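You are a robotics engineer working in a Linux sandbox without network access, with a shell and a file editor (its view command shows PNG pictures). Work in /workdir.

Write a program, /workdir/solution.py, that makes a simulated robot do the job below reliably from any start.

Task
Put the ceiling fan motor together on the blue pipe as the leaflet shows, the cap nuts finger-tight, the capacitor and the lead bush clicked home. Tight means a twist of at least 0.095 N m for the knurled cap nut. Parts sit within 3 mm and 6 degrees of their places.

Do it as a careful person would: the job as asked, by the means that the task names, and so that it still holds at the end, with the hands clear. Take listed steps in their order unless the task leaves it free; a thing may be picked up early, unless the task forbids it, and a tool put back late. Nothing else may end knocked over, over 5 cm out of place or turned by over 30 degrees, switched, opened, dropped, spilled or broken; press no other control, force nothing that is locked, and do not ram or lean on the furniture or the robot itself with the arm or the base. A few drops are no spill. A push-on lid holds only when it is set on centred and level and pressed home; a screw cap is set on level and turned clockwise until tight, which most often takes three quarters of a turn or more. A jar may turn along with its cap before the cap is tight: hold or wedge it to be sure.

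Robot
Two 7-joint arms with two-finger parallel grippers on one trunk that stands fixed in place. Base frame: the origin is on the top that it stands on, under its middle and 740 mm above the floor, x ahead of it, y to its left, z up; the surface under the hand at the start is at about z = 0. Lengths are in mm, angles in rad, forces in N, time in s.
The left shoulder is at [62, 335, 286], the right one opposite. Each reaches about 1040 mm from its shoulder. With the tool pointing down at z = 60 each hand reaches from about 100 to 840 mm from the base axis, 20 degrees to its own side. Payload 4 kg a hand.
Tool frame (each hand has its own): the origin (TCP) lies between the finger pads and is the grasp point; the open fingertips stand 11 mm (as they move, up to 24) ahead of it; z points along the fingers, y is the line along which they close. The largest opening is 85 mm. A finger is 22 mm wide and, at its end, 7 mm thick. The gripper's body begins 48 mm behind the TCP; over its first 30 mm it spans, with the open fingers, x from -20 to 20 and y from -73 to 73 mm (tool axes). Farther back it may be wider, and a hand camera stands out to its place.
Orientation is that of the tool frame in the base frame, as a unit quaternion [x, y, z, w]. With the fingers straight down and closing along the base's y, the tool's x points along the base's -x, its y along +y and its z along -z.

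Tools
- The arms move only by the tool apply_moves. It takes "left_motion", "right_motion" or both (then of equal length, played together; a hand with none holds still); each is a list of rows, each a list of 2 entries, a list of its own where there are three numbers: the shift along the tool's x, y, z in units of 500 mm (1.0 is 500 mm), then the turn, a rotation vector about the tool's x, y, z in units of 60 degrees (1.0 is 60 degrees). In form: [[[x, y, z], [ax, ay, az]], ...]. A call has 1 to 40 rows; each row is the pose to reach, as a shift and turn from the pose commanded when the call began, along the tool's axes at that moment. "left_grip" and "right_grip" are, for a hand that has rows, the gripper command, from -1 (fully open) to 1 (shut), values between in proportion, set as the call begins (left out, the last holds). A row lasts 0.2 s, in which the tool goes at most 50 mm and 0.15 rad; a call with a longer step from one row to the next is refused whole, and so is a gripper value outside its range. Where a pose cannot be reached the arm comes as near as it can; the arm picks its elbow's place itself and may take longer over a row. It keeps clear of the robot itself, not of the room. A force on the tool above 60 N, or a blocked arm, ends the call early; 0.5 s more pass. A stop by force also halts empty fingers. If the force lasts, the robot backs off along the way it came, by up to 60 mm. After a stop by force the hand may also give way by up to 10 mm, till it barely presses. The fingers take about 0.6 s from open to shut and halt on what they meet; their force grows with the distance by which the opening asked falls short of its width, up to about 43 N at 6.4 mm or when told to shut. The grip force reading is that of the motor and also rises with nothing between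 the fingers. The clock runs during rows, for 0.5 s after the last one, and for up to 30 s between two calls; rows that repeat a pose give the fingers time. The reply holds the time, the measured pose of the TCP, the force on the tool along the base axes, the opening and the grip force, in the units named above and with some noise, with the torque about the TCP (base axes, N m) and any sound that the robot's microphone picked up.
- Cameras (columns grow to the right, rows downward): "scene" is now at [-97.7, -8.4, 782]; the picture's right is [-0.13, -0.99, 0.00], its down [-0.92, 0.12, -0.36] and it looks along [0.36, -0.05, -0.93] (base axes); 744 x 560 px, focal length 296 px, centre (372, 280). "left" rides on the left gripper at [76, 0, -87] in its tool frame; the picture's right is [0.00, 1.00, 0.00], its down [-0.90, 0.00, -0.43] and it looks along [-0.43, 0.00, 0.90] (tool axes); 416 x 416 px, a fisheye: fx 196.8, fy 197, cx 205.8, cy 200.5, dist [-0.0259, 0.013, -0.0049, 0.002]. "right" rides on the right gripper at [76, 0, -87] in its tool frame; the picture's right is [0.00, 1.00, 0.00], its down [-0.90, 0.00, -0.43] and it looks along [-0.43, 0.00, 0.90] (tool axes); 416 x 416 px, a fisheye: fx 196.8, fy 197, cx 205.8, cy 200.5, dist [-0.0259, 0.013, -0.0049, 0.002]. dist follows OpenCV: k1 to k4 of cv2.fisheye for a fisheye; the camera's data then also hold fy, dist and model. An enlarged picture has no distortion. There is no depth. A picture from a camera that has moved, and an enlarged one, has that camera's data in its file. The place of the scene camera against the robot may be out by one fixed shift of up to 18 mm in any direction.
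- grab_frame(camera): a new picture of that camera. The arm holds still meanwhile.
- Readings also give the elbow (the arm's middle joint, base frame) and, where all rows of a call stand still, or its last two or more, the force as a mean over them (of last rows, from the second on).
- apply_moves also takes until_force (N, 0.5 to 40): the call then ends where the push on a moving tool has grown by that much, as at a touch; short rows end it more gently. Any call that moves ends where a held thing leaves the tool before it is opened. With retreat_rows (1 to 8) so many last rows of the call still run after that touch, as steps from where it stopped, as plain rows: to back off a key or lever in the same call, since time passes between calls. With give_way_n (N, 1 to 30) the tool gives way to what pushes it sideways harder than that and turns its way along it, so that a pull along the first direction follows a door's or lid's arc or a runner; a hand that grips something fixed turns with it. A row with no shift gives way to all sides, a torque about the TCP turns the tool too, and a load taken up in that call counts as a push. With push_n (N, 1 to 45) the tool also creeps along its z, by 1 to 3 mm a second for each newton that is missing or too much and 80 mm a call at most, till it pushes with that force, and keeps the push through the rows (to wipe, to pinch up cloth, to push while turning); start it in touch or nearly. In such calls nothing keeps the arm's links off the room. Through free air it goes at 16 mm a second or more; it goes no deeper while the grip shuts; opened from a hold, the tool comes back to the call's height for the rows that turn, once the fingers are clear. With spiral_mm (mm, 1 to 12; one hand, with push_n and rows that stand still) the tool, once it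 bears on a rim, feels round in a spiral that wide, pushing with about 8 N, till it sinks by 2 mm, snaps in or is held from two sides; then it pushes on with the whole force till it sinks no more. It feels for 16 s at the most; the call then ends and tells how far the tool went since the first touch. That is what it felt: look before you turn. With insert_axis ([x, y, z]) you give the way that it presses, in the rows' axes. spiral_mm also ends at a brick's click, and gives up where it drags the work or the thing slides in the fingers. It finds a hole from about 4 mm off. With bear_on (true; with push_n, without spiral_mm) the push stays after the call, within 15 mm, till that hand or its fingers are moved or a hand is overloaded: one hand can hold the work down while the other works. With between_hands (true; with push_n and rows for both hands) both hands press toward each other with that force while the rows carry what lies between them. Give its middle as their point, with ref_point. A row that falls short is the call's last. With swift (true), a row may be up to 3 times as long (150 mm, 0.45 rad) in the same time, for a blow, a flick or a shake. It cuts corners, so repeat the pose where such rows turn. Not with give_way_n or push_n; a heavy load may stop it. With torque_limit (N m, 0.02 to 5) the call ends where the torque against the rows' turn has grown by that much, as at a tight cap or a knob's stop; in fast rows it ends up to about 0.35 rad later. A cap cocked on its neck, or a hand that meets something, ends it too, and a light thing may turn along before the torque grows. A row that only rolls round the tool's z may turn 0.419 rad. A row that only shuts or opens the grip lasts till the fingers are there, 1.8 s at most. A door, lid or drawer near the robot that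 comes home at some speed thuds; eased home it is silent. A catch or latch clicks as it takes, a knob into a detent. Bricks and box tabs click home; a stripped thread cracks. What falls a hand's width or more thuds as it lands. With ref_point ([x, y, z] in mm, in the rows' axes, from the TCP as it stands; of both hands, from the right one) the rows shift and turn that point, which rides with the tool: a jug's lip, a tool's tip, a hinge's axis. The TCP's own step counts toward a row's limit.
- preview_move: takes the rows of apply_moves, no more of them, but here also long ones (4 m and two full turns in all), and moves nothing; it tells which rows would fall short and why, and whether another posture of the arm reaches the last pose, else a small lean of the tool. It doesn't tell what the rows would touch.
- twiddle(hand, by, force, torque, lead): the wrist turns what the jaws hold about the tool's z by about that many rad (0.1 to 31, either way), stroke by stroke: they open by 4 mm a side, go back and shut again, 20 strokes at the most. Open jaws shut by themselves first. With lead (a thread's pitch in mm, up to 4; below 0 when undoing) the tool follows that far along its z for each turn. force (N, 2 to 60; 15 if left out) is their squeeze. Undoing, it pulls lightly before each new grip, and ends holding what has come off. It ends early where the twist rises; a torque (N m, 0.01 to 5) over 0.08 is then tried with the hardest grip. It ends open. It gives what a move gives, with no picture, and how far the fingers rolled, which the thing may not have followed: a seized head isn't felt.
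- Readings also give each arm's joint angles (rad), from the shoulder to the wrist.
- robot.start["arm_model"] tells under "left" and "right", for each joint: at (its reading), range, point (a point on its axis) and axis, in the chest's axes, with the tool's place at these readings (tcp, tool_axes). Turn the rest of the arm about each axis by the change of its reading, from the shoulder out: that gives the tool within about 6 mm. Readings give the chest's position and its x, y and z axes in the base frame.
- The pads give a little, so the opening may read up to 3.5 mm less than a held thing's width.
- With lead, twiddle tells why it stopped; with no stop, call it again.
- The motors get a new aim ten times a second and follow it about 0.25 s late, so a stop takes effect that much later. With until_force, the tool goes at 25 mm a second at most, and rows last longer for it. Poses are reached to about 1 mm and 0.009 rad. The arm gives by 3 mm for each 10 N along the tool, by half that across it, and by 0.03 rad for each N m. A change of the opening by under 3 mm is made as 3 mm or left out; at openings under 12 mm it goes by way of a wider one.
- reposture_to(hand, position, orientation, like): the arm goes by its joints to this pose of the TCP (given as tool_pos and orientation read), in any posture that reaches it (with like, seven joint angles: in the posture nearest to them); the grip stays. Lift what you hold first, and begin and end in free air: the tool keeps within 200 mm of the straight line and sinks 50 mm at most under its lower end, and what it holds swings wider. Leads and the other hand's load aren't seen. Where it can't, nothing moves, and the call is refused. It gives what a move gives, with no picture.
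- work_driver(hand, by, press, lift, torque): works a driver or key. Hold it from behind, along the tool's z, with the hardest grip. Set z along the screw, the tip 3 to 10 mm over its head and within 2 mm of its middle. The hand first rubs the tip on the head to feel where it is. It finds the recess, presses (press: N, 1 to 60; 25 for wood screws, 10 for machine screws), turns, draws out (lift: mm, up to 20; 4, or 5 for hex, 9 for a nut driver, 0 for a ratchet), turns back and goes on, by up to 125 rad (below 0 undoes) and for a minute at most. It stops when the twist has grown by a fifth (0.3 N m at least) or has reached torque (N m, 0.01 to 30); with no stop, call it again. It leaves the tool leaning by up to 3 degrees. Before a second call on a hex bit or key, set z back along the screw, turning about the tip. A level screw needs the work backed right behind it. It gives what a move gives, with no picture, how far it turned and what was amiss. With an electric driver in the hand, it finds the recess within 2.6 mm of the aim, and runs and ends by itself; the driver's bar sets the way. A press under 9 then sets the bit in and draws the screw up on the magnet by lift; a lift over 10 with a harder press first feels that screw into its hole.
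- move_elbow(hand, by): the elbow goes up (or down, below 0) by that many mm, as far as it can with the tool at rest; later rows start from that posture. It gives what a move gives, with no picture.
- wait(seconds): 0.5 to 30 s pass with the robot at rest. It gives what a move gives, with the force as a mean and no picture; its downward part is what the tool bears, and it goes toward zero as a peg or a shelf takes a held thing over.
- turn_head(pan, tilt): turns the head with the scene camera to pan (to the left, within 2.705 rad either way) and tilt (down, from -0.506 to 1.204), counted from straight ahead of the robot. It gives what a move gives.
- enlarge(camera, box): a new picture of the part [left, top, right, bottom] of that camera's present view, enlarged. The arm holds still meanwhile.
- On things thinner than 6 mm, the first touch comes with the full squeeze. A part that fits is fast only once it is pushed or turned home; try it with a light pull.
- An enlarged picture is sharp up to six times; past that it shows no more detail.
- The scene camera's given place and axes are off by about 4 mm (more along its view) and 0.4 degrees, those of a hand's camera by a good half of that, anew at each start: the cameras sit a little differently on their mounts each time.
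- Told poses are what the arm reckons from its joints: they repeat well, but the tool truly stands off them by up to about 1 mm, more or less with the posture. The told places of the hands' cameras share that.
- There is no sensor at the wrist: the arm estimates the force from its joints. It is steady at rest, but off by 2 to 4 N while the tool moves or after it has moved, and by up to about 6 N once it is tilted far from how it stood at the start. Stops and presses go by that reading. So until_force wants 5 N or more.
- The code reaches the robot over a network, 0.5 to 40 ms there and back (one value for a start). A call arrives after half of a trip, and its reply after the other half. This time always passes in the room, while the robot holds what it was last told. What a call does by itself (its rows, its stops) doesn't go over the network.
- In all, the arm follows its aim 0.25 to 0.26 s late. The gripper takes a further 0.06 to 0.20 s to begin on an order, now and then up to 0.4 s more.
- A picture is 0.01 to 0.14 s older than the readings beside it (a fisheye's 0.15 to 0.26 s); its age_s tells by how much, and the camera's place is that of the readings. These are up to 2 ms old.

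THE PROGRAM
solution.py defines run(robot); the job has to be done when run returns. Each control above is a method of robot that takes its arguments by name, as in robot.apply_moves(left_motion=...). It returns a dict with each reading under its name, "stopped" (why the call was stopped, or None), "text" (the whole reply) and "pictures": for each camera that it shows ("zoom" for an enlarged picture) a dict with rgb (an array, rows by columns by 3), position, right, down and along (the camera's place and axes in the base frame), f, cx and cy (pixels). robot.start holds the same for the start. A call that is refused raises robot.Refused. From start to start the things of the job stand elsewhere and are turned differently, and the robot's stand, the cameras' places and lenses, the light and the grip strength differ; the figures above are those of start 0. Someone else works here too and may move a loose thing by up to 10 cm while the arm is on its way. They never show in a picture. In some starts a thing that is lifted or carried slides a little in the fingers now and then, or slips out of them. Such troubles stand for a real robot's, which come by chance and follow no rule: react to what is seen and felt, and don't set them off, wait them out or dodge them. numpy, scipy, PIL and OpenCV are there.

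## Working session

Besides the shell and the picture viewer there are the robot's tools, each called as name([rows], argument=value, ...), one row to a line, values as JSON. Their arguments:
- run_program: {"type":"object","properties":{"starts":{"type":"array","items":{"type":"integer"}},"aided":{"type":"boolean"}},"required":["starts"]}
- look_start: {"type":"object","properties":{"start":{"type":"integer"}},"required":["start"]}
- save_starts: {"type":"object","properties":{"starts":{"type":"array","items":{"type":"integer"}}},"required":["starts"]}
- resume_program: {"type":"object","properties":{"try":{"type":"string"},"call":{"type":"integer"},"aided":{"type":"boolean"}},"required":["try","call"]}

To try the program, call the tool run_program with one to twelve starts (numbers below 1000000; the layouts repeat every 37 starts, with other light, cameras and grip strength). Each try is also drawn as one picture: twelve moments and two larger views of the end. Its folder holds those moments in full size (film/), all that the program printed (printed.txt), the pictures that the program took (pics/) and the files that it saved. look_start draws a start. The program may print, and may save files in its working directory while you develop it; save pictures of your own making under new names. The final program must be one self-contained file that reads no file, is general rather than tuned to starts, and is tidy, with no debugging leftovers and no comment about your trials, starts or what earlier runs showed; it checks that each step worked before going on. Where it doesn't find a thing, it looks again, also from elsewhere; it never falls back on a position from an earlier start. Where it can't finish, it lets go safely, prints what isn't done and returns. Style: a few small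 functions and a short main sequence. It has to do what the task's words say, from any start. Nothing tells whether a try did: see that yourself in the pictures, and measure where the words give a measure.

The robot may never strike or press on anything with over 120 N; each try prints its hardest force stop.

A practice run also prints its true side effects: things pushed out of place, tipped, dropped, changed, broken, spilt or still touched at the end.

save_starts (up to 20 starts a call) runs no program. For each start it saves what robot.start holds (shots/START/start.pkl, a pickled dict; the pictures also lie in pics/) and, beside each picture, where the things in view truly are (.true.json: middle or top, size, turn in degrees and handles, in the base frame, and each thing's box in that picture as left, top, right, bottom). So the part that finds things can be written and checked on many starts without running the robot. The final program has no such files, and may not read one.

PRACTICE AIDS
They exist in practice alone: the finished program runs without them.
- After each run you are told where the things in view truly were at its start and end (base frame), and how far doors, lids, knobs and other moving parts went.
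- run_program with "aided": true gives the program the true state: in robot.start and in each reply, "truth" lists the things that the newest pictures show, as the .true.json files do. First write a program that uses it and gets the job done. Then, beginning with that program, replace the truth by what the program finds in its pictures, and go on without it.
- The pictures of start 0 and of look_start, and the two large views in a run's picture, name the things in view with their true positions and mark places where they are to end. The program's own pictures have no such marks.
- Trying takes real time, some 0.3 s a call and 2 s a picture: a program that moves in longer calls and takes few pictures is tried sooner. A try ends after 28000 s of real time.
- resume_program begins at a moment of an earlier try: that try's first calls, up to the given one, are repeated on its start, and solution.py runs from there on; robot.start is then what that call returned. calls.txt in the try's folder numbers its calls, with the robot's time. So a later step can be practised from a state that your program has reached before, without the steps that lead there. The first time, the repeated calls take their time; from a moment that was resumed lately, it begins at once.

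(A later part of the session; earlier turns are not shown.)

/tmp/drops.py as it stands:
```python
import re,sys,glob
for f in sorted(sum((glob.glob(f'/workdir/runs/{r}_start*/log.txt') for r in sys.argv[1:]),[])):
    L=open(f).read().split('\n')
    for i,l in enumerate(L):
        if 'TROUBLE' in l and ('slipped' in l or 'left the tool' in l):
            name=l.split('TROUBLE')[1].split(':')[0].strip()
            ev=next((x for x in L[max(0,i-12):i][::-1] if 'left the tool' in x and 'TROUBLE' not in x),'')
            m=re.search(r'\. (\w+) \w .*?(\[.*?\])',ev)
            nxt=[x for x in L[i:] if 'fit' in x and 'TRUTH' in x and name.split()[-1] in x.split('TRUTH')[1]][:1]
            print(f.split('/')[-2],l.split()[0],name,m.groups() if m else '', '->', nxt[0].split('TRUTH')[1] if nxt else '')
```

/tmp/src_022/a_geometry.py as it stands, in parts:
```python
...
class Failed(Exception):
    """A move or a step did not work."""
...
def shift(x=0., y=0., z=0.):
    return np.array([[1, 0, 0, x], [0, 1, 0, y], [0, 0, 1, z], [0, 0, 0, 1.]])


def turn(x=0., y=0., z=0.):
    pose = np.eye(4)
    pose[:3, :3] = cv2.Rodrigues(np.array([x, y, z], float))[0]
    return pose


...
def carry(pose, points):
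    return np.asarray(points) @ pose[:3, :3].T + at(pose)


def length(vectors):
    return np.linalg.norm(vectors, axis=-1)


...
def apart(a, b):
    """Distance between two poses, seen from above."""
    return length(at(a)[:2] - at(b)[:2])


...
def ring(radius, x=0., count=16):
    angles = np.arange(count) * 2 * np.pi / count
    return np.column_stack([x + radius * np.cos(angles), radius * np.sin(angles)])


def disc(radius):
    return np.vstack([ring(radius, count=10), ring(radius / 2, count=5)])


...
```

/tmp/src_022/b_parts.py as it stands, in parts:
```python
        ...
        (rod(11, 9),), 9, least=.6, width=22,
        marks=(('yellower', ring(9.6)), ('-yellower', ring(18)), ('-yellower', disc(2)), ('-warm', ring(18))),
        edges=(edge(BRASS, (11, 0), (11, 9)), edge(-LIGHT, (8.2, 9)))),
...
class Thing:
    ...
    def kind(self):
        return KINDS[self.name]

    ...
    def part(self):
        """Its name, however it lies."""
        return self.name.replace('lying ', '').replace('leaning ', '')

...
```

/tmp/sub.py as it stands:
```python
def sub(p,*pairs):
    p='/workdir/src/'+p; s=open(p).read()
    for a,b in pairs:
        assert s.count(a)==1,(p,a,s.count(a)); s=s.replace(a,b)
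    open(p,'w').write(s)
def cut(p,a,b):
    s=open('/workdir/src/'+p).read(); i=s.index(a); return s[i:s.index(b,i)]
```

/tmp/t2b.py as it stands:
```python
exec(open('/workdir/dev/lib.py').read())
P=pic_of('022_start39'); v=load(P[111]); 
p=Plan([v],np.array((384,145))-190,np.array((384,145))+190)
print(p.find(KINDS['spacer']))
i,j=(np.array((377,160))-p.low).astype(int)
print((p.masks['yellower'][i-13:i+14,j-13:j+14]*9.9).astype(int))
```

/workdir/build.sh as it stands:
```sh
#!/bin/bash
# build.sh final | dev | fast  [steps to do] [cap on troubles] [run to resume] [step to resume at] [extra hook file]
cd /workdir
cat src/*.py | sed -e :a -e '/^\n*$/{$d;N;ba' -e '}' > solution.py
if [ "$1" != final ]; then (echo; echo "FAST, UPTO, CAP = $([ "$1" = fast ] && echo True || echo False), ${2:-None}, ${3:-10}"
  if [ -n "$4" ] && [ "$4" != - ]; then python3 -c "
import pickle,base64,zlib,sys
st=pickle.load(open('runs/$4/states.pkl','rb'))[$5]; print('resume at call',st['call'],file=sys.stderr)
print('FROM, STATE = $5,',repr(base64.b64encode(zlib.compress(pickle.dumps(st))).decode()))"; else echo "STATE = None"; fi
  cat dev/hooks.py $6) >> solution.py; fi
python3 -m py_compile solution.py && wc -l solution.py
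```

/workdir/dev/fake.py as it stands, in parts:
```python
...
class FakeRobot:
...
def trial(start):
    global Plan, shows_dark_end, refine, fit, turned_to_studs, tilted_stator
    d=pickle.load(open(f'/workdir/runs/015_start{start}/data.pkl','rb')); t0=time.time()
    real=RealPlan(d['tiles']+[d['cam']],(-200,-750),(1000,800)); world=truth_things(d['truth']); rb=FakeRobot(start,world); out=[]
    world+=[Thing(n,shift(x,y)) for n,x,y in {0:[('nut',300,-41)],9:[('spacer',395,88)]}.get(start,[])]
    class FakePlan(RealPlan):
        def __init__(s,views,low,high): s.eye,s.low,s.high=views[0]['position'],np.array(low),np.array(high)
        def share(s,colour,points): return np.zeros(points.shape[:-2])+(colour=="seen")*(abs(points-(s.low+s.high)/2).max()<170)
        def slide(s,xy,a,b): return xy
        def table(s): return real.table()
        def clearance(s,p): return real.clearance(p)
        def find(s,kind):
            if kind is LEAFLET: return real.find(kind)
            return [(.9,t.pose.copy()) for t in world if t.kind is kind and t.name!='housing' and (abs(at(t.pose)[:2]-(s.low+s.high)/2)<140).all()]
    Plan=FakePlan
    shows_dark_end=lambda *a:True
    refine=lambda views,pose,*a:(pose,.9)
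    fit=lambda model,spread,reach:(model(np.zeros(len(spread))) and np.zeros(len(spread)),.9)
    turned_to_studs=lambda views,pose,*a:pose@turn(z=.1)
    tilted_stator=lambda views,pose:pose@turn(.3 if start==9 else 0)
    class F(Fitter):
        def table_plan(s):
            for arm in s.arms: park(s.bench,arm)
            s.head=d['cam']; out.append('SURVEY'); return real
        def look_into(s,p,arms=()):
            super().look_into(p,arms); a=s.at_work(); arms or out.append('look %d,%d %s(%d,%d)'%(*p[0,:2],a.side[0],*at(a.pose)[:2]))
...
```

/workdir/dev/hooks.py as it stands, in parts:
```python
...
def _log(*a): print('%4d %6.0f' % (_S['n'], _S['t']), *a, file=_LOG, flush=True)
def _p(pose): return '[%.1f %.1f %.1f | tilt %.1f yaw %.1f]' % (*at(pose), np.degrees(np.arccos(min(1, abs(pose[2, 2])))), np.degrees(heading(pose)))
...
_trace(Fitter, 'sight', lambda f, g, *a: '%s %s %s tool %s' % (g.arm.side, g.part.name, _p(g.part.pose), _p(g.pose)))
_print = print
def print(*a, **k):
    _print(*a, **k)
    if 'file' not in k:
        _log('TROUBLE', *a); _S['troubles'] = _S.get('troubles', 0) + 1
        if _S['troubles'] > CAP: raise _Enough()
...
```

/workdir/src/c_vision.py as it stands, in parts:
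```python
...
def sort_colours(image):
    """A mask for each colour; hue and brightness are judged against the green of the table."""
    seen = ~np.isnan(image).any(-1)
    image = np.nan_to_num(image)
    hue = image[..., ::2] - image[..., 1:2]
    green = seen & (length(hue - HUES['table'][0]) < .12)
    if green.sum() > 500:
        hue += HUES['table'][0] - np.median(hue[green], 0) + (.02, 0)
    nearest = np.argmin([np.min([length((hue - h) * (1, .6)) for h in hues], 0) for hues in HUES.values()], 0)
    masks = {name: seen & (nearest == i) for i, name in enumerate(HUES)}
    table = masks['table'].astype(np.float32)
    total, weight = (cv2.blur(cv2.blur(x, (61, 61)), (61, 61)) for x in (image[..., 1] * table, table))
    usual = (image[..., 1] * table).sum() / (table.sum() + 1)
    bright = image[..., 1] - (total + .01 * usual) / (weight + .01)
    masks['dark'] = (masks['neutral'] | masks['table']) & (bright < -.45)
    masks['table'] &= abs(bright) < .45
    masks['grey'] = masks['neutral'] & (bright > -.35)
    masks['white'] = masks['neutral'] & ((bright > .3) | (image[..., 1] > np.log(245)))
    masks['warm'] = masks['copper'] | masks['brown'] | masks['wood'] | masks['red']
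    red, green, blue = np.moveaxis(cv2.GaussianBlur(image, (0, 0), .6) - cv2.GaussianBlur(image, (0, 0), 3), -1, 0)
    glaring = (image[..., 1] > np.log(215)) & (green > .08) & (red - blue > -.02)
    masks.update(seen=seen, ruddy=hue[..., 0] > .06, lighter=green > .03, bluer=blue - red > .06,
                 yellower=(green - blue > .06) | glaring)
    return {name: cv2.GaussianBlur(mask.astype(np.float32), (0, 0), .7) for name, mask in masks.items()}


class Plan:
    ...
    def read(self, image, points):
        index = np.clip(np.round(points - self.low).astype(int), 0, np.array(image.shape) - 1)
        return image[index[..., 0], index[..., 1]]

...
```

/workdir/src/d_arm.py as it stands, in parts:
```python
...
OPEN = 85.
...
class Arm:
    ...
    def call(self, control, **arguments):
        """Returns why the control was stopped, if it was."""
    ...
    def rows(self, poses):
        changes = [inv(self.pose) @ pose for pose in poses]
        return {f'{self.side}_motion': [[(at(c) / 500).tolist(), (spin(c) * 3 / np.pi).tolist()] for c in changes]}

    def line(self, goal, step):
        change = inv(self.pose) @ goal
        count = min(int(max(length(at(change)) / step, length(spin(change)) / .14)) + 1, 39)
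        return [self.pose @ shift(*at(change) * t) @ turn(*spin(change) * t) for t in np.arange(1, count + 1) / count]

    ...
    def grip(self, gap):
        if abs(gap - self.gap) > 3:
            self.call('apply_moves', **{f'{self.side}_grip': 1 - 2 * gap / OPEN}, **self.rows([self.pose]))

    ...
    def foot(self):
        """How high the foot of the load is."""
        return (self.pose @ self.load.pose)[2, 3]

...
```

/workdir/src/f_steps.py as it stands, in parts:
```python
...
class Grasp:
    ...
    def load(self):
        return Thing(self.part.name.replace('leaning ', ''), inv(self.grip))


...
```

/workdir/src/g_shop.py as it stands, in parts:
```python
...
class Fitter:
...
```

```bash
cd /workdir && python3 - <<'E'
exec(open('/tmp/sub.py').read())
sub('c_vision.py',("glaring = (image[..., 1] > np.log(215)) & (green > .08) & (red - blue > -.02)","glaring = (image[..., 1] > np.log(215)) & (green > .08)"))
E
python3 /tmp/t2b.py; python3 /tmp/v.py 022_start39 500 1 111
```

```text
[(np.float64(0.7820767164230347), array([[  1.  ,   0.  ,   0.  , 377.35],
       [  0.  ,   1.  ,   0.  , 160.12],
       [  0.  ,   0.  ,   1.  ,   0.  ],
       [  0.  ,   0.  ,   0.  ,   1.  ]]))]
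[[0 0 0 0 0 0 0 0 0 0 0 0 0 0 0 0 0 0 0 0 0 0 0 0 0 0 0]
 [0 0 0 0 0 0 0 0 0 0 0 0 0 0 0 0 0 0 0 0 0 0 0 0 0 0 0]
 [0 0 0 0 0 0 0 0 0 0 1 2 2 2 2 1 0 0 0 0 0 0 0 0 0 0 0]
 [0 0 0 0 0 0 0 0 1 3 6 7 7 7 7 6 3 1 0 0 0 0 0 0 0 0 0]
 [0 0 0 0 0 0 1 3 6 8 8 8 7 7 7 7 7 6 3 1 0 0 0 0 0 0 0]
 [0 0 0 0 0 2 6 8 8 8 8 5 4 4 4 5 7 7 7 6 2 0 0 0 0 0 0]
 [0 0 0 0 1 6 8 8 7 6 8 8 7 7 7 7 5 5 7 8 6 2 0 0 0 0 0]
 [0 0 0 0 3 7 6 3 4 7 8 8 7 8 9 9 8 7 5 7 8 6 1 0 1 0 0]
 [0 0 0 2 6 6 2 1 4 7 6 3 2 3 6 8 9 9 7 5 7 7 3 1 3 1 0]
 [0 0 1 6 7 3 0 0 1 2 1 0 0 0 1 3 6 8 8 7 5 7 6 2 1 0 0]
 [0 0 2 7 7 2 0 0 0 0 0 0 0 0 0 0 1 3 8 8 5 7 7 3 1 1 0]
 [0 0 2 7 7 2 0 0 0 0 0 0 0 0 0 0 0 1 6 8 7 5 7 6 2 3 1]
 [0 0 2 7 7 2 0 0 0 0 0 0 0 0 0 0 0 0 3 8 7 4 7 7 2 1 0]
 [0 0 2 7 7 2 1 0 0 0 0 0 0 0 0 0 0 0 2 7 7 4 7 7 2 0 0]
 [0 0 2 7 7 3 4 1 0 0 0 0 0 0 0 0 0 0 2 7 7 4 7 7 2 0 0]
 [0 0 2 7 7 3 4 1 0 0 0 0 0 0 0 0 0 0 2 7 6 5 8 7 2 0 0]
 [0 0 2 7 7 2 1 0 0 0 0 0 0 0 0 0 0 0 3 6 5 7 8 6 1 0 0]
 [0 0 1 6 7 3 0 0 0 0 0 0 0 0 0 0 0 1 6 7 5 8 8 3 0 0 0]
 [0 0 0 3 7 6 2 0 1 0 0 0 0 0 0 0 0 1 6 7 8 8 6 2 1 0 0]
 [0 0 0 1 6 8 6 4 4 2 1 0 0 0 0 0 0 0 2 4 8 8 3 2 3 1 0]
 [0 0 0 1 3 7 8 7 5 5 4 1 0 0 0 0 0 1 3 6 8 6 3 4 2 0 0]
 [0 0 1 3 3 4 7 8 7 4 3 2 0 0 1 2 3 6 7 7 6 2 2 4 1 0 0]
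 [0 0 0 2 5 6 6 8 8 7 7 6 3 3 6 7 8 8 6 3 1 0 0 1 0 0 0]
 [0 0 0 0 2 6 8 8 6 7 8 8 6 6 8 8 7 6 2 0 0 0 0 0 0 0 0]
 [0 0 0 0 0 2 6 7 6 4 5 6 3 3 5 3 3 3 0 0 0 0 0 0 0 0 0]
 [0 0 0 0 0 0 1 3 6 6 6 5 1 0 1 1 4 4 1 0 0 0 0 0 0 0 0]
 [0 0 0 0 0 0 0 0 1 2 2 1 0 0 0 0 1 1 0 0 0 0 0 0 0 0 0]]
```

View /tmp/m.png

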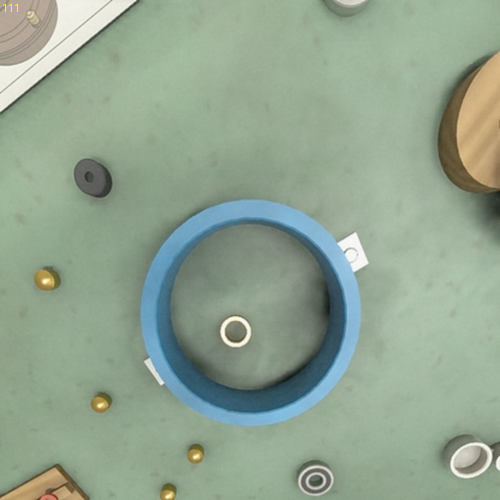

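```bash
cd /workdir && (OMP_NUM_THREADS=1 python3 /tmp/t3.py > /tmp/t3.out 2>&1 &) ; sed -n 1,60p runs/022_start3/log.txt | cut -c1-220; python3 - <<'E'
import pickle,json,glob
f=sorted(glob.glob('/workdir/shots/3/pics/*.true.json'))[0]
print(json.load(open(f))[:3] if isinstance(json.load(open(f)),list) else str(json.load(open(f)))[:1500])
E
```

```text
   1      1     . wait  
   2      1     . grab_ {'camera': 'left'} 
   3      2     . wait  
   4      2     . grab_ {'camera': 'right'} 
   5     10     . repos l  [330.2 329.6 340.3] F [-0.6 -0.6  0.1] gap 85.1 gf 0.0  
   6     13     . repos l  [549.5 329.9 620.1] F [-4.1 -4.5 -0.2] gap 85.1 gf 0.0  
   7     21     . repos r  [ 330.2 -329.6  340.1] F [0.5 1.1 0.1] gap 85.1 gf 0.1  
   8     25     . repos r  [ 549.7 -330.3  620.1] F [ 1.6 -0.8 -0.6] gap 85.1 gf 0.1  
   9     26     . turn_  
  10     26     . grab_ {'camera': 'scene'} 
  11     26     . enlar {'camera': 'scene'} 
  12     26     . enlar {'camera': 'scene'} 
  13     26     . enlar {'camera': 'scene'} 
  14     26     . enlar {'camera': 'scene'} 
  15     26     . enlar {'camera': 'scene'} 
  16     26     . enlar {'camera': 'scene'} 
  16     26 set_site [380.6 -12.5 0.0 | tilt 0.0 yaw -90.0]
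  17     26     . enlar {'camera': 'scene'} 
  17     26   fit prepare q 0.92 x 0.07 6.75 -8.32 0.000 0.000 0.000 [387.4 -12.5 29.7 | tilt 0.0 yaw -90.0] TRUTH rled cap nut [273.0, -31.0, 8.0] foot 0.0 tilt 0 yaw 100.0
  17     26 calibrate left
  18     33     . repos l  [330.3 330.2 339.9] F [-0.6 -1.2  0.3] gap 85.1 gf 0.1  
  19     41     . repos l  [380.7 -12.9 215. ] F [-0.4 -0.3  0.3] gap 85.1 gf 0.0  
  20     41     . enlar {'camera': 'left'} 
  21     46     . repos l  [382.4  65.  200.4] F [ 0.6 -0.8  0.8] gap 85.1 gf 0.1  
  22     46     . enlar {'camera': 'left'} 
  23     47     . apply l  [382.2  65.  213.4] F [-0.4 -0.7 -0.7] gap 85.1 gf 0.1  
  24     52     . repos l  [379.6  -5.2 135.3] F [-0.1 -0.5  1.5] gap 85.1 gf 0.0  
  25     52     . enlar {'camera': 'left'} 
  26     53     . apply l  [379.5  -4.8 213.8] F [-0.2 -1.6 -0.6] gap 85.1 gf 0.1  
  27     58     . repos l  [379.6  -4.9 214.7] F [-0.2  0.5  0.3] gap 85.1 gf 0.2  
  28     58     . enlar {'camera': 'left'} 
  28     58   fit calibrate q 0.94 x -1.21 1.81 -0.80 0.001 0.001 0.001 3.78 0.89 [383.6 -4.2 38.0 | tilt 0.0 yaw -90.0] TRUTH rled cap nut [273.0, -31.0, 8.0] foot 0.0 tilt 0 yaw 100.0
  28     58   fit calibrate q 0.52 x 0.000 0.000 0.000 0.000 0.000 -0.006 [383.6 -4.2 38.0 | tilt 0.0 yaw -90.2] TRUTH rled cap nut [273.0, -31.0, 8.0] foot 0.0 tilt 0 yaw 100.0
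  28     58 set_site [383.6 -4.2 0.0 | tilt 0.0 yaw -90.2]
  28     58 calibrate right
  29     66     . repos l  [329.9 329.8 340.2] F [ 0.7 -2.6 -0.7] gap 85.1 gf 0.1  
  30     70     . repos l  [550.3 329.6 620. ] F [-4.1 -4.7 -0.3] gap 85.1 gf 0.1  
  31     74     . repos r  [ 330.  -329.7  340.2] F [ 0.4  0.2 -0.2] gap 85.1 gf 0.0  
  32     81     . repos r  [383.5  -4.  214.3] F [0.7 0.7 0.4] gap 85.1 gf 0.0  
  33     81     . enlar {'camera': 'right'} 
  34     86     . repos r  [316.6  -5.7 200. ] F [0.7 0.7 0.1] gap 85.1 gf 0.1  
  35     86     . enlar {'camera': 'right'} 
  36     87     . apply r  [316.2  -6.1 213.8] F [ 0.6  0.8 -0.4] gap 85.1 gf 0.1  
  37     93     . repos r  [386.3  -5.5 134.8] F [ 0.  -0.7  0.8] gap 85.1 gf 0.1  
  38     93     . enlar {'camera': 'right'} 
  39     94     . apply r  [386.5  -6.5 214.9] F [-0.4  0.1  0.1] gap 85.1 gf 0.0  
  40     99     . repos r  [386.1  -5.3 214.8] F [ 0.5  0.5 -0.1] gap 85.1 gf 0.1  
  41     99     . enlar {'camera': 'right'} 
  41     99   fit calibrate q 0.94 x 2.34 1.75 -2.28 -0.001 -0.004 -0.001 -1.96 1.03 [384.2 -4.7 38.0 | tilt 0.0 yaw -90.2] TRUTH rled cap nut [273.0, -31.0, 8.0] foot 0.0 tilt 0 yaw 100.0
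  41     99   fit calibrate q 0.59 x 0.000 0.000 0.000 0.000 0.000 0.004 [384.2 -4.7 38.0 | tilt 0.0 yaw -89.9] TRUTH rled cap nut [273.0, -31.0, 8.0] foot 0.0 tilt 0 yaw 100.0
  41     99 set_site [384.2 -4.7 0.0 | tilt 0.0 yaw -89.9]
  41     99 survey
  42    107     . repos r  [ 330.4 -329.9  339.7] F [ 0.5 -0.5 -0.2] gap 85.1 gf 0.2  
  43    110     . repos r  [ 549.6 -329.8  620.6] F [ 1.9  0.2 -0.8] gap 85.1 gf 0.1  
  44    111     . turn_  
  45    111     . grab_ {'camera': 'scene'} 
  46    111     . enlar {'camera': 'scene'} 
  47    111     . enlar {'camera': 'scene'} 
  48    111     . enlar {'camera': 'scene'} 
  49    111     . enlar {'camera': 'scene'} 
{'time_s': 0.0, 'things': [{'name': 'black-sealed bearing', 'centre': [436.0, -275.0, 5.0], 'size': [32.0, 32.0, 10.0], 'yaw': 68.0, 'tilt': 0, 'foot_top_z': [0.0, 10.0], 'box': [33, 167, 42, 179]}, {'name': 'rewound fan stator', 'centre': [230.0, -294.0, 59.0], 'size': [110.0, 110.0, 118.0], 'yaw': -148.0, 'tilt': 0, 'foot_top_z': [0.0, 118.0], 'box': [-8, 75, 43, 139]}, {'name': 'brass spacer', 'centre': [531.0, -316.0, 5.0], 'size': [22.0, 22.0, 9.0], 'yaw': 150.0, 'tilt': 0, 'foot_top_z': [0.0, 9.0], 'box': [35, 199, 41, 206]}, {'name': 'blue-sealed bearing', 'centre': [238.0, 76.0, 6.0], 'size': [35.0, 35.0, 11.0], 'yaw': 94.0, 'tilt': 0, 'foot_top_z': [0.0, 11.0], 'box': [126, 67, 146, 86]}, {'name': 'brown top cover', 'centre': [448.0, 196.0, 12.0], 'size': [166.0, 166.0, 24.0], 'yaw': -97.0, 'tilt': 0, 'foot_top_z': [0.0, 24.0], 'box': [157, 130, 233, 203]}, {'name': 'red fibre washer', 'centre': [228.0, 292.0, 17.0], 'size': [14.0, 14.0, 3.0], 'yaw': -68.0, 'tilt': 0, 'foot_top_z': [15.0, 18.0], 'box': [238, 63, 247, 71]}, {'name': 'red fibre washer', 'centre': [243.0, 254.0, 17.0], 'size': [14.0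, 14.0, 3.0], 'yaw': -68.0, 'tilt': 0, 'foot_top_z': [15.0, 18.0], 'box': [220, 69, 227, 76]}, {'name': 'red fibre washer', 'centre': [258.0, 217.0, 17.0], 'size': [14.0, 14.0, 3.0], 'yaw': -68.0, 'tilt': 0, 'foot_top_z': [15.0, 18.0], 'box': [200, 76, 208, 82]}, {'name': 'red fibre washer', 'centre': [273.0, 180.0, 17.0], 'size': [14.0, 14.0, 3.0], 'yaw': -68.0, 'tilt': 0, '
```

```bash
cd /workdir && python3 - <<'E'
s=open('dev/fake.py').read()
s=s.replace("def find(s,kind):","def find(s,kind,around=80):").replace("global Plan, shows_dark_end,","global Plan, tumbled, shows_dark_end,").replace("    shows_dark_end=lambda *a:True\n","    shows_dark_end=lambda *a:True\n    tumbled=lambda views,thing:thing.pose\n")
open('dev/fake.py','w').write(s)
s=open('dev/hooks.py').read()
s=s.replace("_print = print\n","""_TRUE = {'black bearing': 'black-sealed', 'blue bearing': 'blue-sealed', 'stator': 'fan stator', 'spacer': 'spacer', 'cover': 'cover', 'washer': 'washer', 'nut': 'cap nut', 'clip': 'clip', 'capacitor': 'running', 'bush': 'bush', 'housing': 'housing'}
def _same(thing):
    T = [t for t in _S['truth'] if 'centre' in t and _TRUE[thing.part] in t['name'] and not t['name'].endswith(('rest', 'rail'))]
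    mid = carry(thing.pose, (19 * (thing.name == 'clip'), 0, thing.kind.height / 2))
    t = min(T, key=lambda t: length(np.array(t['centre']) - mid), default=None)
    return (length(np.array(t['centre']) - mid), 'TRUE %s foot %s tilt %s' % (t['centre'], t['foot_top_z'][0], t['tilt'])) if t else (-1, 'not listed')
_tumbled = tumbled
def tumbled(views, thing):
    pose = _tumbled(views, thing); _log('  tumbled', thing.name, _p(thing.pose), '->', _p(pose), 'axis', pose[:3, 2] * 100, '%.1f %s' % _same(Thing(thing.name, pose))); return pose
_is_seated = is_seated
def is_seated(arm, thing):
    ok = _is_seated(arm, thing); d, text = _same(thing)
    _log('  seated', thing.name, ok, '%.1f' % d, text, 'DISAGREES' * int(d >= 0 and ok != (d < 4)))
    return ok
_print = print
""")
open('dev/hooks.py','w').write(s)
E
sleep 240; cat /tmp/t3.out
```

```text
022_start11 n=2
022_start14 n=1
022_start15 n=2
022_start18 n=2
022_start19 144 NEW 0.73 [255. -85.] near clip 2
022_start19 n=3
022_start3 n=3
022_start39 111 NEW 0.78 [377. 160.] near nut 107
022_start39 n=0
022_start41 n=1
022_start42 74 NEW 0.70 [ 352. -156.] near clip 5
022_start42 192 NEW 0.72 [ 357. -157.] near clip 3
022_start42 222 NEW 0.66 [ 353. -156.] near clip 6
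022_start42 494 NEW 0.75 [ 354. -158.] near clip 6
022_start42 519 NEW 0.71 [ 354. -152.] near clip 4
022_start42 n=4
022_start45 n=1
```

```bash
cd /workdir && python3 - <<'E'
exec(open('/tmp/sub.py').read())
sub('b_parts.py',("""marks=(('yellower', ring(9.6)), ('-yellower', ring(18)), ('-yellower', disc(2)), ('-warm', ring(18))),""",
"""marks=(('yellower', ring(9.6)), ('-yellower', disc(2)), *((other, ring(18)) for other in ('-yellower', '-warm', '-white'))),"""))
E
(OMP_NUM_THREADS=1 timeout 500 python3 dev/fake.py 0 13 > /tmp/fake.out 2>&1); cat /tmp/fake.out | cut -c1-260
```

```text
== 0 prepare 17s jumps 18 unseen 901  missing: nut, nut
  stock   4.5s look 404,23 l(447,23); look 374,-186 l(358,-158); look 124,-366 l(195,-324); look 134,353 l(171,375); look 194,-456 r(231,-477); look 204,443 l(241,465); look 424,-86 l(408,-58); look 104,-526 r(187,-526); look 104,503 l(187,504); look 104,-16 l
  black bearing   0.5s j6 m14 p5 l pick black bearing lean 0 swing -1.4 
  stator          0.7s j4 m15 p7 l pick stator lean 0 swing -1.1 
  spacer          1.4s j3 m15 p5 l pick spacer lean 20 swing -1.2 
  blue bearing    1.7s j3 m15 p5 l pick blue bearing lean 10 swing -1.2 
  cover           0.3s j2 m16 p6 l pick cover lean 0 swing -0.3 
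  washer          0.2s j6 m15 p5 r pick washer lean 0 swing 1.3 
  washer          0.4s j2 m16 p5 r pick washer lean 0 swing 1.4 
  washer          0.3s j3 m15 p5 r pick washer lean 0 swing 1.4 
  washer          0.2s j3 m15 p5 r pick washer lean 0 swing 1.3 
  nut             1.1s j2 m18 p5 r pick nut lean 0 swing 1.2 
  nut             0.9s j2 m18 p5 r pick nut lean 0 swing 1.2 
  nut             1.3s j6 m17 p5 l pick nut lean 0 swing -1.2 
  nut             2.0s j8 m30 p7 l pick nut lean 43 swing 0.5; set down [259. 119.]; r pick nut lean 0 swing 1.2 
  clip            0.2s j3 m15 p5 r pick clip lean 0 swing 1.1 
  capacitor       1.4s j10 m39 p8 r pick lying capacitor lean 0 swing 0.4; set down [234. 294.]; r pick lying capacitor lean 25 swing 1.1; set down [259. 119.]; r pick capacitor lean 0 swing 1.2 
  bush            1.2s j2 m16 p5 r pick bush lean 0 swing 0.3 
== 13 prepare 17s jumps 18 unseen 809 rest(FALSE 308,-106) missing: washer, nut
  stock   0.3s look 337,123 r(309,107); look 117,373 r(188,331)
  black bearing   1.0s j3 m14 p5 r pick black bearing lean 0 swing 1.1 
  stator          0.9s j7 m14 p7 l pick stator lean 0 swing -1.3 
  spacer          0.9s j3 m15 p5 l pick spacer lean 0 swing -1.0 
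  blue bearing    0.8s j3 m15 p5 l pick blue bearing lean 0 swing -1.3 
  cover           0.6s j3 m15 p6 l pick cover lean 10 swing -0.2 
  washer          0.9s j6 m15 p5 r pick washer lean 10 swing 1.3 
  washer          0.7s j3 m15 p5 r pick washer lean 20 swing 1.3 
  washer          0.9s j5 m15 p5 r pick washer lean 43 swing 1.3 
  washer          0.8s j4 m15 p5 r pick washer lean 30 swing 1.3 
  nut             2.4s j6 m17 p5 l pick nut lean 0 swing 0.4 
  nut             3.4s j13 m29 p7 r pick nut lean 20 swing 1.9; set down [367. -22.]; r pick nut lean 0 swing 0.8 
  nut             3.6s j9 m30 p7 l pick nut lean 43 swing 0.9; set down [ 392. -147.]; l pick nut lean 0 swing -1.0 
  nut             3.4s j8 m30 p7 r pick nut lean 20 swing 1.5; set down [392. -47.]; r pick nut lean 0 swing 0.7 
  clip            0.1s j3 m15 p5 r pick clip lean 10 swing 0.2 
  capacitor       2.3s j14 m39 p8 l pick lying capacitor lean 0 swing -1.3; set down [417. 403.]; l pick lying capacitor lean 25 swing -0.2; set down [ 317. -247.]; l pick capacitor lean 0 swing -1.2 
  bush            2.1s j6 m28 p7 l pick bush lean 20 swing -1.7; set down [392. -47.]; l pick bush lean 0 swing -0.8 
```

```bash
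cd /workdir && python3 /tmp/drops.py 018 019 020 021 022; grep -h "left the tool" runs/022_*/log.txt | grep -v TROUBLE | cut -c1-250 | head -20
```

```text
018_start4 143 blue bearing ('apply', '[ 551.1 -274.7   85.3]') ->  aled bearing [548.0, -260.0, 6.0] foot 0.0 tilt 0 yaw 105.0
018_start4 196 cover ('apply', '[444.1 268.9  95.2]') ->  wn top cover [445.0, 269.0, 12.0] foot 0.0 tilt 0 yaw 100.0
019_start16 101 housing ('repos', '[504.8 176.  234.6]') -> 
019_start2 177 black bearing ('apply', '[235.3 165.6  87.4]') ->  aled bearing [234.0, 163.0, 5.0] foot 0.0 tilt 0 yaw -140.0
019_start4 73 black bearing ('apply', '[384.6  44.1 129.1]') -> 
019_start8 157 black bearing ('apply', '[ 245.3 -274.7   86.9]') ->  aled bearing [195.0, -244.0, 5.0] foot 0.0 tilt 0 yaw 99.0
019_start8 284 blue bearing ('apply', '[246.3  17.5  85.4]') ->  aled bearing [235.0, 24.0, 6.0] foot 0.0 tilt 0 yaw 56.0
020_start5 97 housing ('repos', '[523.4 296.3 285.3]') ->  otor housing [335.0, 146.0, 68.0] foot 38.0 tilt 0 yaw -90.0
020_start5 141 black bearing ('apply', '[323.3 133.6  73.3]') ->  aled bearing [305.0, 129.0, 5.0] foot 0.0 tilt 0 yaw 170.0
020_start5 309 blue bearing ('apply', '[408.8  54.6 212.7]') ->  aled bearing [386.0, 25.0, 6.0] foot 0.0 tilt 180 yaw 27.0
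022_start14 268 washer ('apply', '[370.5 129.9 147. ]') -> 
022_start15 154 housing ('apply', '[333.5  42.2  75.3]') ->  otor housing [335.0, 44.0, 68.0] foot 38.0 tilt 0 yaw -57.0
022_start15 184 black bearing ('apply', '[390.8 153.3 111.4]') ->  aled bearing [392.0, 149.0, 5.0] foot 0.0 tilt 0 yaw 122.0
022_start15 688 nut ('apply', '[285.5 464.3  86.6]') -> 
022_start19 436 nut ('apply', '[256.9 311.2  87.3]') ->  rled cap nut [256.0, 312.0, 8.0] foot 0.0 tilt 0 yaw 97.0
022_start19 486 clip ('apply', '[254.9 -85.6  87.1]') ->  pacitor clip [218.0, -80.0, 8.0] foot 0.0 tilt 0 yaw 18.0
022_start3 121 spacer ('repos', '[ 476.9 -152.7  216.4]') ->  brass spacer [484.0, -159.0, 5.0] foot 0.0 tilt 0 yaw 128.0
022_start3 417 nut ('repos', '[194.   -8.7 218.6]') ->  rled cap nut [225.0, -82.0, 8.0] foot 0.0 tilt 0 yaw 94.0
022_start3 496 capacitor ('apply', '[413.2 192.  133.4]') ->  ng capacitor [571.0, 247.0, 14.0] foot -2.0 tilt 90 yaw 108.0
022_start39 162 black bearing ('apply', '[233.7 166.1  88. ]') ->  aled bearing [260.0, 141.0, 5.0] foot 0.0 tilt 180 yaw -148.0
022_start39 217 stator ('apply', '[ 329.1 -111.1  155.4]') ->  d fan stator [346.0, -100.0, 60.0] foot -18.0 tilt 16 yaw 9.0
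022_start41 174 cover ('repos', '[347.7  27.9 241.2]') ->  wn top cover [284.0, -6.0, 65.0] foot -2.0 tilt 43 yaw 108.0
022_start45 111 housing ('apply', '[575.9 552.8 101. ]') ->  otor housing [574.0, 549.0, 30.0] foot 0.0 tilt 0 yaw -89.0
022_start45 540 clip ('apply', '[ 484.4 -339.    83.9]') ->  pacitor clip [478.0, -336.0, 8.0] foot 0.0 tilt 0 yaw 142.0
 267    450     . apply r  [370.5 129.9 147. ] F [-0.6  0.   0.1] gap 0.0 gf 23.8 stopped in row 3 (right hand): the held thing left the tool; the commanded pose is now the measured one HEARD thud
 152    316     . apply l {'spiral_mm': 4} [333.5  42.2  75.3] F [ 0.   0.3 -0.4] gap 0.0 gf 19.6 stopped in row 1 (left hand): the held thing left the tool; the commanded pose is now the measured one 
 183    372     . apply l  [390.8 153.3 111.4] F [-0.5 -0.5  0.8] gap 0.0 gf 24.8 stopped in row 1 (left hand): the held thing left the tool; the commanded pose is now the measured one 
 687   1335     . apply l  [285.5 464.3  86.6] F [ 0.5 -1.1  1.2] gap 0.0 gf 26.8 stopped in row 4 (left hand): the held thing left the tool; the commanded pose is now the measured one 
 435    741     . apply r  [256.9 311.2  87.3] F [-1.7  0.7  2.6] gap 0.0 gf 23.4 stopped in row 4 (right hand): the held thing left the tool; the commanded pose is now the measured one 
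 485    827     . apply r  [254.9 -85.6  87.1] F [-3.3  0.1 -0.5] gap 0.0 gf 24.4 stopped in row 5 (right hand): the held thing left the tool; the commanded pose is now the measured one 
 121    246     . repos r  [ 476.9 -152.7  216.4] F [-1.5  1.7  1.5] gap 0.0 gf 26.5 stopped (right hand): the held thing left the tool; the commanded pose is now the measured one HEARD thud
 417    684     . repos l  [194.   -8.7 218.6] F [-2.3 -1.2 -1. ] gap 0.0 gf 28.4 stopped (left hand): the held thing left the tool; the commanded pose is now the measured one HEARD thud
 495    822     . apply r  [413.2 192.  133.4] F [ 2.8 -0.6 -0.8] gap 0.0 gf 28.8 stopped in row 3 (right hand): the held thing left the tool; the commanded pose is now the measured one HEARD thud
 161    350     . apply r  [233.7 166.1  88. ] F [-0.4 -0.8 -0.9] gap 0.0 gf 25.1 stopped in row 5 (right hand): the held thing left the tool; the commanded pose is now the measured one 
 216    445     . apply l  [ 329.1 -111.1  155.4] F [-0.7  1.6 -3.1] gap 0.0 gf 27.9 stopped in row 4 (left hand): the held thing left the tool; the commanded pose is now the measured one 
 174    317     . repos r  [347.7  27.9 241.2] F [-0.3 -0.2  2. ] gap 0.0 gf 30.1 stopped (right hand): the held thing left the tool; the commanded pose is now the measured one 
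 196    357     . apply l  [289.3 -15.9 171.5] F [-2.4  1.2 -2.1] gap 56.8 gf 0.0 stopped in row 3 (left hand): the held thing left the tool; the commanded pose is now the measured one 
 110    276     . apply l  [575.9 552.8 101. ] F [-0.6 -1.7  0.6] gap 0.0 gf 24.2 stopped in row 4 (left hand): the held thing left the tool; the commanded pose is now the measured one HEARD thud
 539    956     . apply r  [ 484.4 -339.    83.9] F [ 1.3  0.1 -1. ] gap 0.0 gf 22.6 stopped in row 4 (right hand): the held thing left the tool; the commanded pose is now the measured one 
```

```bash
cd /workdir && cat > dev/inject.py <<'E'

# ---- fault injection (practice only): opens the fingers on the way, to practise finding fallen parts
_I = {'rng': None, 'phase': None, 'done': set()}
CHANCE = {'black bearing': .3, 'stator': .4, 'spacer': .4, 'blue bearing': .3, 'cover': .5, 'washer': .3, 'nut': .4, 'clip': .6, 'capacitor': .5, 'bush': .7, 'housing': .3}
def _let_go(arm):
    r = _I['rng']; _I['phase'] = None; gap = min(OPEN, arm.load.kind.width + 25)
    goal = shift(*r.normal(0, 25, 2), 30) @ arm.pose @ turn(*r.normal(0, .06, 3))
    arm.call('apply_moves', **{f'{arm.side}_grip': 1 - 2 * gap / OPEN}, **arm.rows(arm.line(goal, 18) + [goal]))
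    arm.grip(0); _log('INJECTED', arm.load.name)
_take_over = Fitter.take_over
def take_over(f, grasp):
    _take_over(f, grasp)
    if _I['rng'] is None: _I['rng'] = np.random.default_rng(int(abs(f.robot.start['left_tool_pos'][0] * 10 + f.robot.start['right_tool_pos'][1] * 1000)))
    key = (grasp.part.part, len(f.bench.fixed)); r = _I['rng']
    if key not in _I['done'] and r.random() < CHANCE[key[0]]: _I['phase'] = r.choice(['lift', 'high', 'motor'], p=[.35, .35, .3]); _I['done'].add(key); _I['fitter'] = f
    elif key[0] != 'capacitor': _I['done'].add(key)
Fitter.take_over = take_over
_glide = Arm.glide
def glide(arm, goal):
    if arm.load and (_I['phase'] == 'lift' and arm.foot() > 45 or _I['phase'] == 'motor' and arm.foot() < 200 and apart(arm.pose, _I['fitter'].bench.site) < 130 and goal[2, 3] < arm.pose[2, 3] + 1):
        _let_go(arm); return 'the held thing left the tool'
    return _glide(arm, goal)
Arm.glide = glide
_jump = Arm.jump
def jump(arm, pose):
    if arm.load and _I['phase'] == 'high':
        _let_go(arm); raise Failed('the held thing left the tool')
    return _jump(arm, pose)
Arm.jump = jump
E
./build.sh fast None 30 - - dev/inject.py
```

```text
1723 solution.py
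```

run_program(starts=[3,11,18,19], aided=true)

```text
start 3: the program ran to its end; ended at 1808 s after 825 calls; force stops 0; side effects: none; picture: runs/023_start3/film.png
truly, at the start (base frame, mm): black-sealed bearing middle [436.0, -275.0, 5.0], turned 68.0 degrees; rewound fan stator middle [230.0, -294.0, 59.0], turned -148.0 degrees; brass spacer middle [531.0, -316.0, 5.0], turned 150.0 degrees; blue-sealed bearing middle [238.0, 76.0, 6.0], turned 94.0 degrees; brown top cover middle [448.0, 196.0, 12.0], turned -97.0 degrees; red fibre washer middle [228.0, 292.0, 17.0], turned -68.0 degrees; red fibre washer middle [243.0, 254.0, 17.0], turned -68.0 degrees; red fibre washer middle [258.0, 217.0, 17.0], turned -68.0 degrees; red fibre washer middle [273.0, 180.0, 17.0], turned -68.0 degrees; capacitor clip middle [330.0, -146.0, 8.0], turned -76.0 degrees; knurled cap nut middle [300.0, 100.0, 8.0], turned 37.0 degrees; knurled cap nut middle [456.0, 340.0, 8.0], turned -177.0 degrees; knurled cap nut middle [132.0, 275.0, 8.0], turned 38.0 degrees; knurled cap nut middle [273.0, -31.0, 8.0], turned 100.0 degrees; white running capacitor middle [391.0, -363.0, 14.0], turned -113.0 degrees; black lead bush middle [205.0, -85.0, 7.0], turned -8.0 degrees
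truly, at the end (base frame, mm): black-sealed bearing middle [384.0, -5.0, 49.0], turned 145.0 degrees; rewound fan stator middle [384.0, -5.0, 104.0], turned -163.0 degrees; brass spacer middle [384.0, -5.0, 86.0], turned -165.0 degrees; blue-sealed bearing middle [384.0, -5.0, 96.0], turned 60.0 degrees; brown top cover middle [385.0, -4.0, 95.0], turned -90.0 degrees; red fibre washer middle [439.0, 49.0, 89.0], turned -135.0 degrees; red fibre washer middle [331.0, 50.0, 89.0], turned -52.0 degrees; red fibre washer middle [438.0, -59.0, 89.0], turned 131.0 degrees; red fibre washer middle [331.0, -57.0, 89.0], turned -138.0 degrees; capacitor clip middle [564.0, 192.0, 14.0], turned 109.0 degrees; knurled cap nut middle [332.0, 49.0, 103.0], turned 123.0 degrees; knurled cap nut middle [438.0, -58.0, 103.0], turned -59.0 degrees; knurled cap nut middle [438.0, 49.0, 103.0], turned 21.0 degrees; knurled cap nut middle [331.0, -58.0, 103.0], turned 121.0 degrees; white running capacitor middle [391.0, -363.0, 14.0], turned -113.0 degrees; black lead bush middle [205.0, -85.0, 7.0], turned -8.0 degrees
stator: it slipped out
blue bearing: it slipped out
cover: it slipped out
cover: the held thing left the tool
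nut: the held thing left the tool
nut: it slipped out
nut: it slipped out
clip: it slipped out over its place
clip: it is not to be seen in its place
Stopped, since no clip was found where it can be taken. Not fitted: clip, capacitor, bush

start 11: the program ran to its end; ended at 2457 s after 1200 calls; force stops 0; side effects: none; picture: runs/023_start11/film.png
truly, at the start (base frame, mm): black-sealed bearing middle [221.0, 141.0, 5.0], turned 150.0 degrees; rewound fan stator middle [198.0, -249.0, 59.0], turned -104.0 degrees; brass spacer middle [485.0, -65.0, 5.0], turned -61.0 degrees; blue-sealed bearing middle [528.0, -367.0, 6.0], turned -142.0 degrees; brown top cover middle [463.0, 241.0, 12.0], turned -107.0 degrees; red fibre washer middle [303.0, 205.0, 17.0], turned -101.0 degrees; red fibre washer middle [288.0, 126.0, 17.0], turned -101.0 degrees; capacitor clip middle [288.0, -130.0, 8.0], turned -33.0 degrees; knurled cap nut middle [181.0, 226.0, 8.0], turned -126.0 degrees; knurled cap nut middle [131.0, 237.0, 8.0], turned 94.0 degrees; knurled cap nut middle [241.0, -13.0, 8.0], turned -162.0 degrees; white running capacitor middle [430.0, -446.0, 14.0], turned 140.0 degrees; black lead bush middle [350.0, -276.0, 7.0], turned 84.0 degrees; studded rotor housing middle [385.0, -5.0, 68.0], turned -90.0 degrees; stator rest middle [425.0, -205.0, 13.0], turned -90.0 degrees; washer rest middle [300.0, 185.0, 8.0], turned -101.0 degrees
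truly, at the end (base frame, mm): black-sealed bearing middle [384.0, -5.0, 49.0], turned 134.0 degrees; rewound fan stator middle [384.0, -5.0, 104.0], turned -13.0 degrees; blue-sealed bearing middle [384.0, -5.0, 96.0], turned -94.0 degrees; brown top cover middle [384.0, -6.0, 95.0], turned -91.0 degrees; red fibre washer middle [436.0, -59.0, 89.0], turned 131.0 degrees; red fibre washer middle [330.0, -59.0, 89.0], turned -121.0 degrees; capacitor clip middle [384.0, -25.0, 119.0], turned -91.0 degrees; knurled cap nut middle [331.0, 48.0, 103.0], turned 30.0 degrees; knurled cap nut middle [330.0, -58.0, 103.0], turned -148.0 degrees; knurled cap nut middle [437.0, -59.0, 103.0], turned -90.0 degrees; knurled cap nut middle [438.0, 47.0, 103.0], turned 76.0 degrees; white running capacitor middle [384.0, -38.0, 139.0], turned -88.0 degrees; black lead bush middle [384.0, -5.0, 160.0], turned -8.0 degrees
cover: the held thing left the tool
washer: the held thing left the tool
washer: the fingers met something
washer: the fingers met something
washer: the fingers met something
washer: the fingers did not get it
washer: the fingers met something
washer: the fingers met something
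washer: the fingers met something
washer: the fingers met something
washer: the fingers met something
washer: it is not there as expected
washer: the fingers met something
washer: the fingers did not get it
washer: the fingers met something
washer: the fingers met something
nut: stopped (right hand): the held thing left the tool; the commanded pose is now the measured one
nut: the fingers did not get it
clip: it slipped out over its place
clip: it is not to be seen in its place
capacitor: it slipped out
capacitor: the arm finds no way there
bush: stopped (right hand): the held thing left the tool; the commanded pose is now the measured one
bush: the held thing left the tool

start 18: the program ran to its end; ended at 1588 s after 794 calls; force stops 0; side effects: none; picture: runs/023_start18/film.png
truly, at the start (base frame, mm): black-sealed bearing middle [394.0, -361.0, 5.0], turned -167.0 degrees; rewound fan stator middle [303.0, -295.0, 59.0], turned -53.0 degrees; brass spacer middle [280.0, -15.0, 5.0], turned 147.0 degrees; blue-sealed bearing middle [495.0, -131.0, 6.0], turned 177.0 degrees; brown top cover middle [440.0, 299.0, 12.0], turned 175.0 degrees; red fibre washer middle [250.0, 395.0, 17.0], turned -101.0 degrees; red fibre washer middle [242.0, 356.0, 17.0], turned -101.0 degrees; red fibre washer middle [235.0, 316.0, 17.0], turned -101.0 degrees; red fibre washer middle [227.0, 277.0, 17.0], turned -101.0 degrees; capacitor clip middle [402.0, -273.0, 8.0], turned -11.0 degrees; knurled cap nut middle [202.0, 218.0, 8.0], turned 76.0 degrees; knurled cap nut middle [254.0, 58.0, 8.0], turned 62.0 degrees; knurled cap nut middle [210.0, 91.0, 8.0], turned 80.0 degrees; knurled cap nut middle [350.0, 437.0, 8.0], turned 145.0 degrees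; white running capacitor middle [145.0, -31.0, 14.0], turned -111.0 degrees; black lead bush middle [519.0, 100.0, 7.0], turned -7.0 degrees
truly, at the end (base frame, mm): black-sealed bearing middle [385.0, 95.0, 49.0], turned -107.0 degrees; rewound fan stator middle [386.0, 95.0, 104.0], turned 7.0 degrees; brass spacer middle [385.0, 95.0, 86.0], turned 136.0 degrees; blue-sealed bearing middle [386.0, 95.0, 96.0], turned -140.0 degrees; brown top cover middle [386.0, 95.0, 95.0], turned 180.0 degrees; red fibre washer middle [331.0, 43.0, 89.0], turned -133.0 degrees; red fibre washer middle [439.0, 149.0, 89.0], turned -69.0 degrees; red fibre washer middle [333.0, 149.0, 89.0], turned 139.0 degrees; red fibre washer middle [442.0, 55.0, 89.0], turned -23.0 degrees; capacitor clip middle [385.0, 76.0, 119.0], turned -91.0 degrees; knurled cap nut middle [439.0, 148.0, 103.0], turned -75.0 degrees; knurled cap nut middle [438.0, 41.0, 103.0], turned 168.0 degrees; knurled cap nut middle [332.0, 149.0, 103.0], turned -105.0 degrees; knurled cap nut middle [332.0, 42.0, 103.0], turned -14.0 degrees; white running capacitor middle [385.0, 63.0, 139.0], turned -108.0 degrees; black lead bush middle [386.0, 95.0, 160.0], turned 42.0 degrees
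washer: it slipped out over its place
washer: the fingers met something
washer: the fingers met something
washer: it slipped out
nut: the held thing left the tool
nut: the held thing left the tool
nut: the held thing left the tool
clip: it slipped out over its place
clip: it is not to be seen in its place
bush: it slipped out

start 19: the program ran to its end; ended at 1664 s after 769 calls; force stops 0; side effects: none; picture: runs/023_start19/film.png
truly, at the start (base frame, mm): black-sealed bearing middle [194.0, -110.0, 5.0], turned -128.0 degrees; rewound fan stator middle [421.0, -232.0, 60.0], turned 71.0 degrees; brass spacer middle [520.0, -273.0, 5.0], turned 87.0 degrees; blue-sealed bearing middle [163.0, 8.0, 6.0], turned 170.0 degrees; brown top cover middle [446.0, 191.0, 12.0], turned -90.0 degrees; red fibre washer middle [286.0, 200.0, 17.0], turned -74.0 degrees; red fibre washer middle [297.0, 161.0, 17.0], turned -74.0 degrees; red fibre washer middle [307.0, 122.0, 17.0], turned -74.0 degrees; red fibre washer middle [318.0, 84.0, 17.0], turned -74.0 degrees; capacitor clip middle [273.0, -84.0, 8.0], turned 3.0 degrees; knurled cap nut middle [315.0, 337.0, 8.0], turned -156.0 degrees; knurled cap nut middle [334.0, 265.0, 8.0], turned -5.0 degrees; knurled cap nut middle [302.0, 368.0, 8.0], turned 98.0 degrees; white running capacitor middle [529.0, -119.0, 14.0], turned -175.0 degrees; black lead bush middle [491.0, 16.0, 7.0], turned -44.0 degrees; studded rotor housing middle [385.0, -5.0, 68.0], turned -90.0 degrees
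truly, at the end (base frame, mm): black-sealed bearing middle [385.0, -5.0, 49.0], turned -142.0 degrees; rewound fan stator middle [384.0, -5.0, 104.0], turned 169.0 degrees; brass spacer middle [385.0, -5.0, 86.0], turned 79.0 degrees; blue-sealed bearing middle [384.0, -5.0, 96.0], turned 123.0 degrees; brown top cover middle [384.0, -6.0, 95.0], turned -90.0 degrees; red fibre washer middle [438.0, -58.0, 89.0], turned -47.0 degrees; red fibre washer middle [331.0, -58.0, 89.0], turned -136.0 degrees; red fibre washer middle [332.0, 48.0, 89.0], turned -47.0 degrees; red fibre washer middle [439.0, 48.0, 89.0], turned -98.0 degrees; capacitor clip middle [601.0, 238.0, 14.0], turned -167.0 degrees; knurled cap nut middle [331.0, -58.0, 103.0], turned -14.0 degrees; knurled cap nut middle [332.0, 48.0, 103.0], turned -167.0 degrees; knurled cap nut middle [439.0, 48.0, 103.0], turned -104.0 degrees; white running capacitor middle [529.0, -119.0, 14.0], turned -175.0 degrees; black lead bush middle [491.0, 16.0, 7.0], turned -44.0 degrees
black bearing: it slipped out over its place
black bearing: it is not to be seen in its place
spacer: it slipped out
nut: it slipped out
nut: the held thing left the tool
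nut: the held thing left the tool
clip: it slipped out over its place
clip: it is not to be seen in its place
Stopped, since no clip was found where it can be taken. Not fitted: clip, capacitor, bush
```

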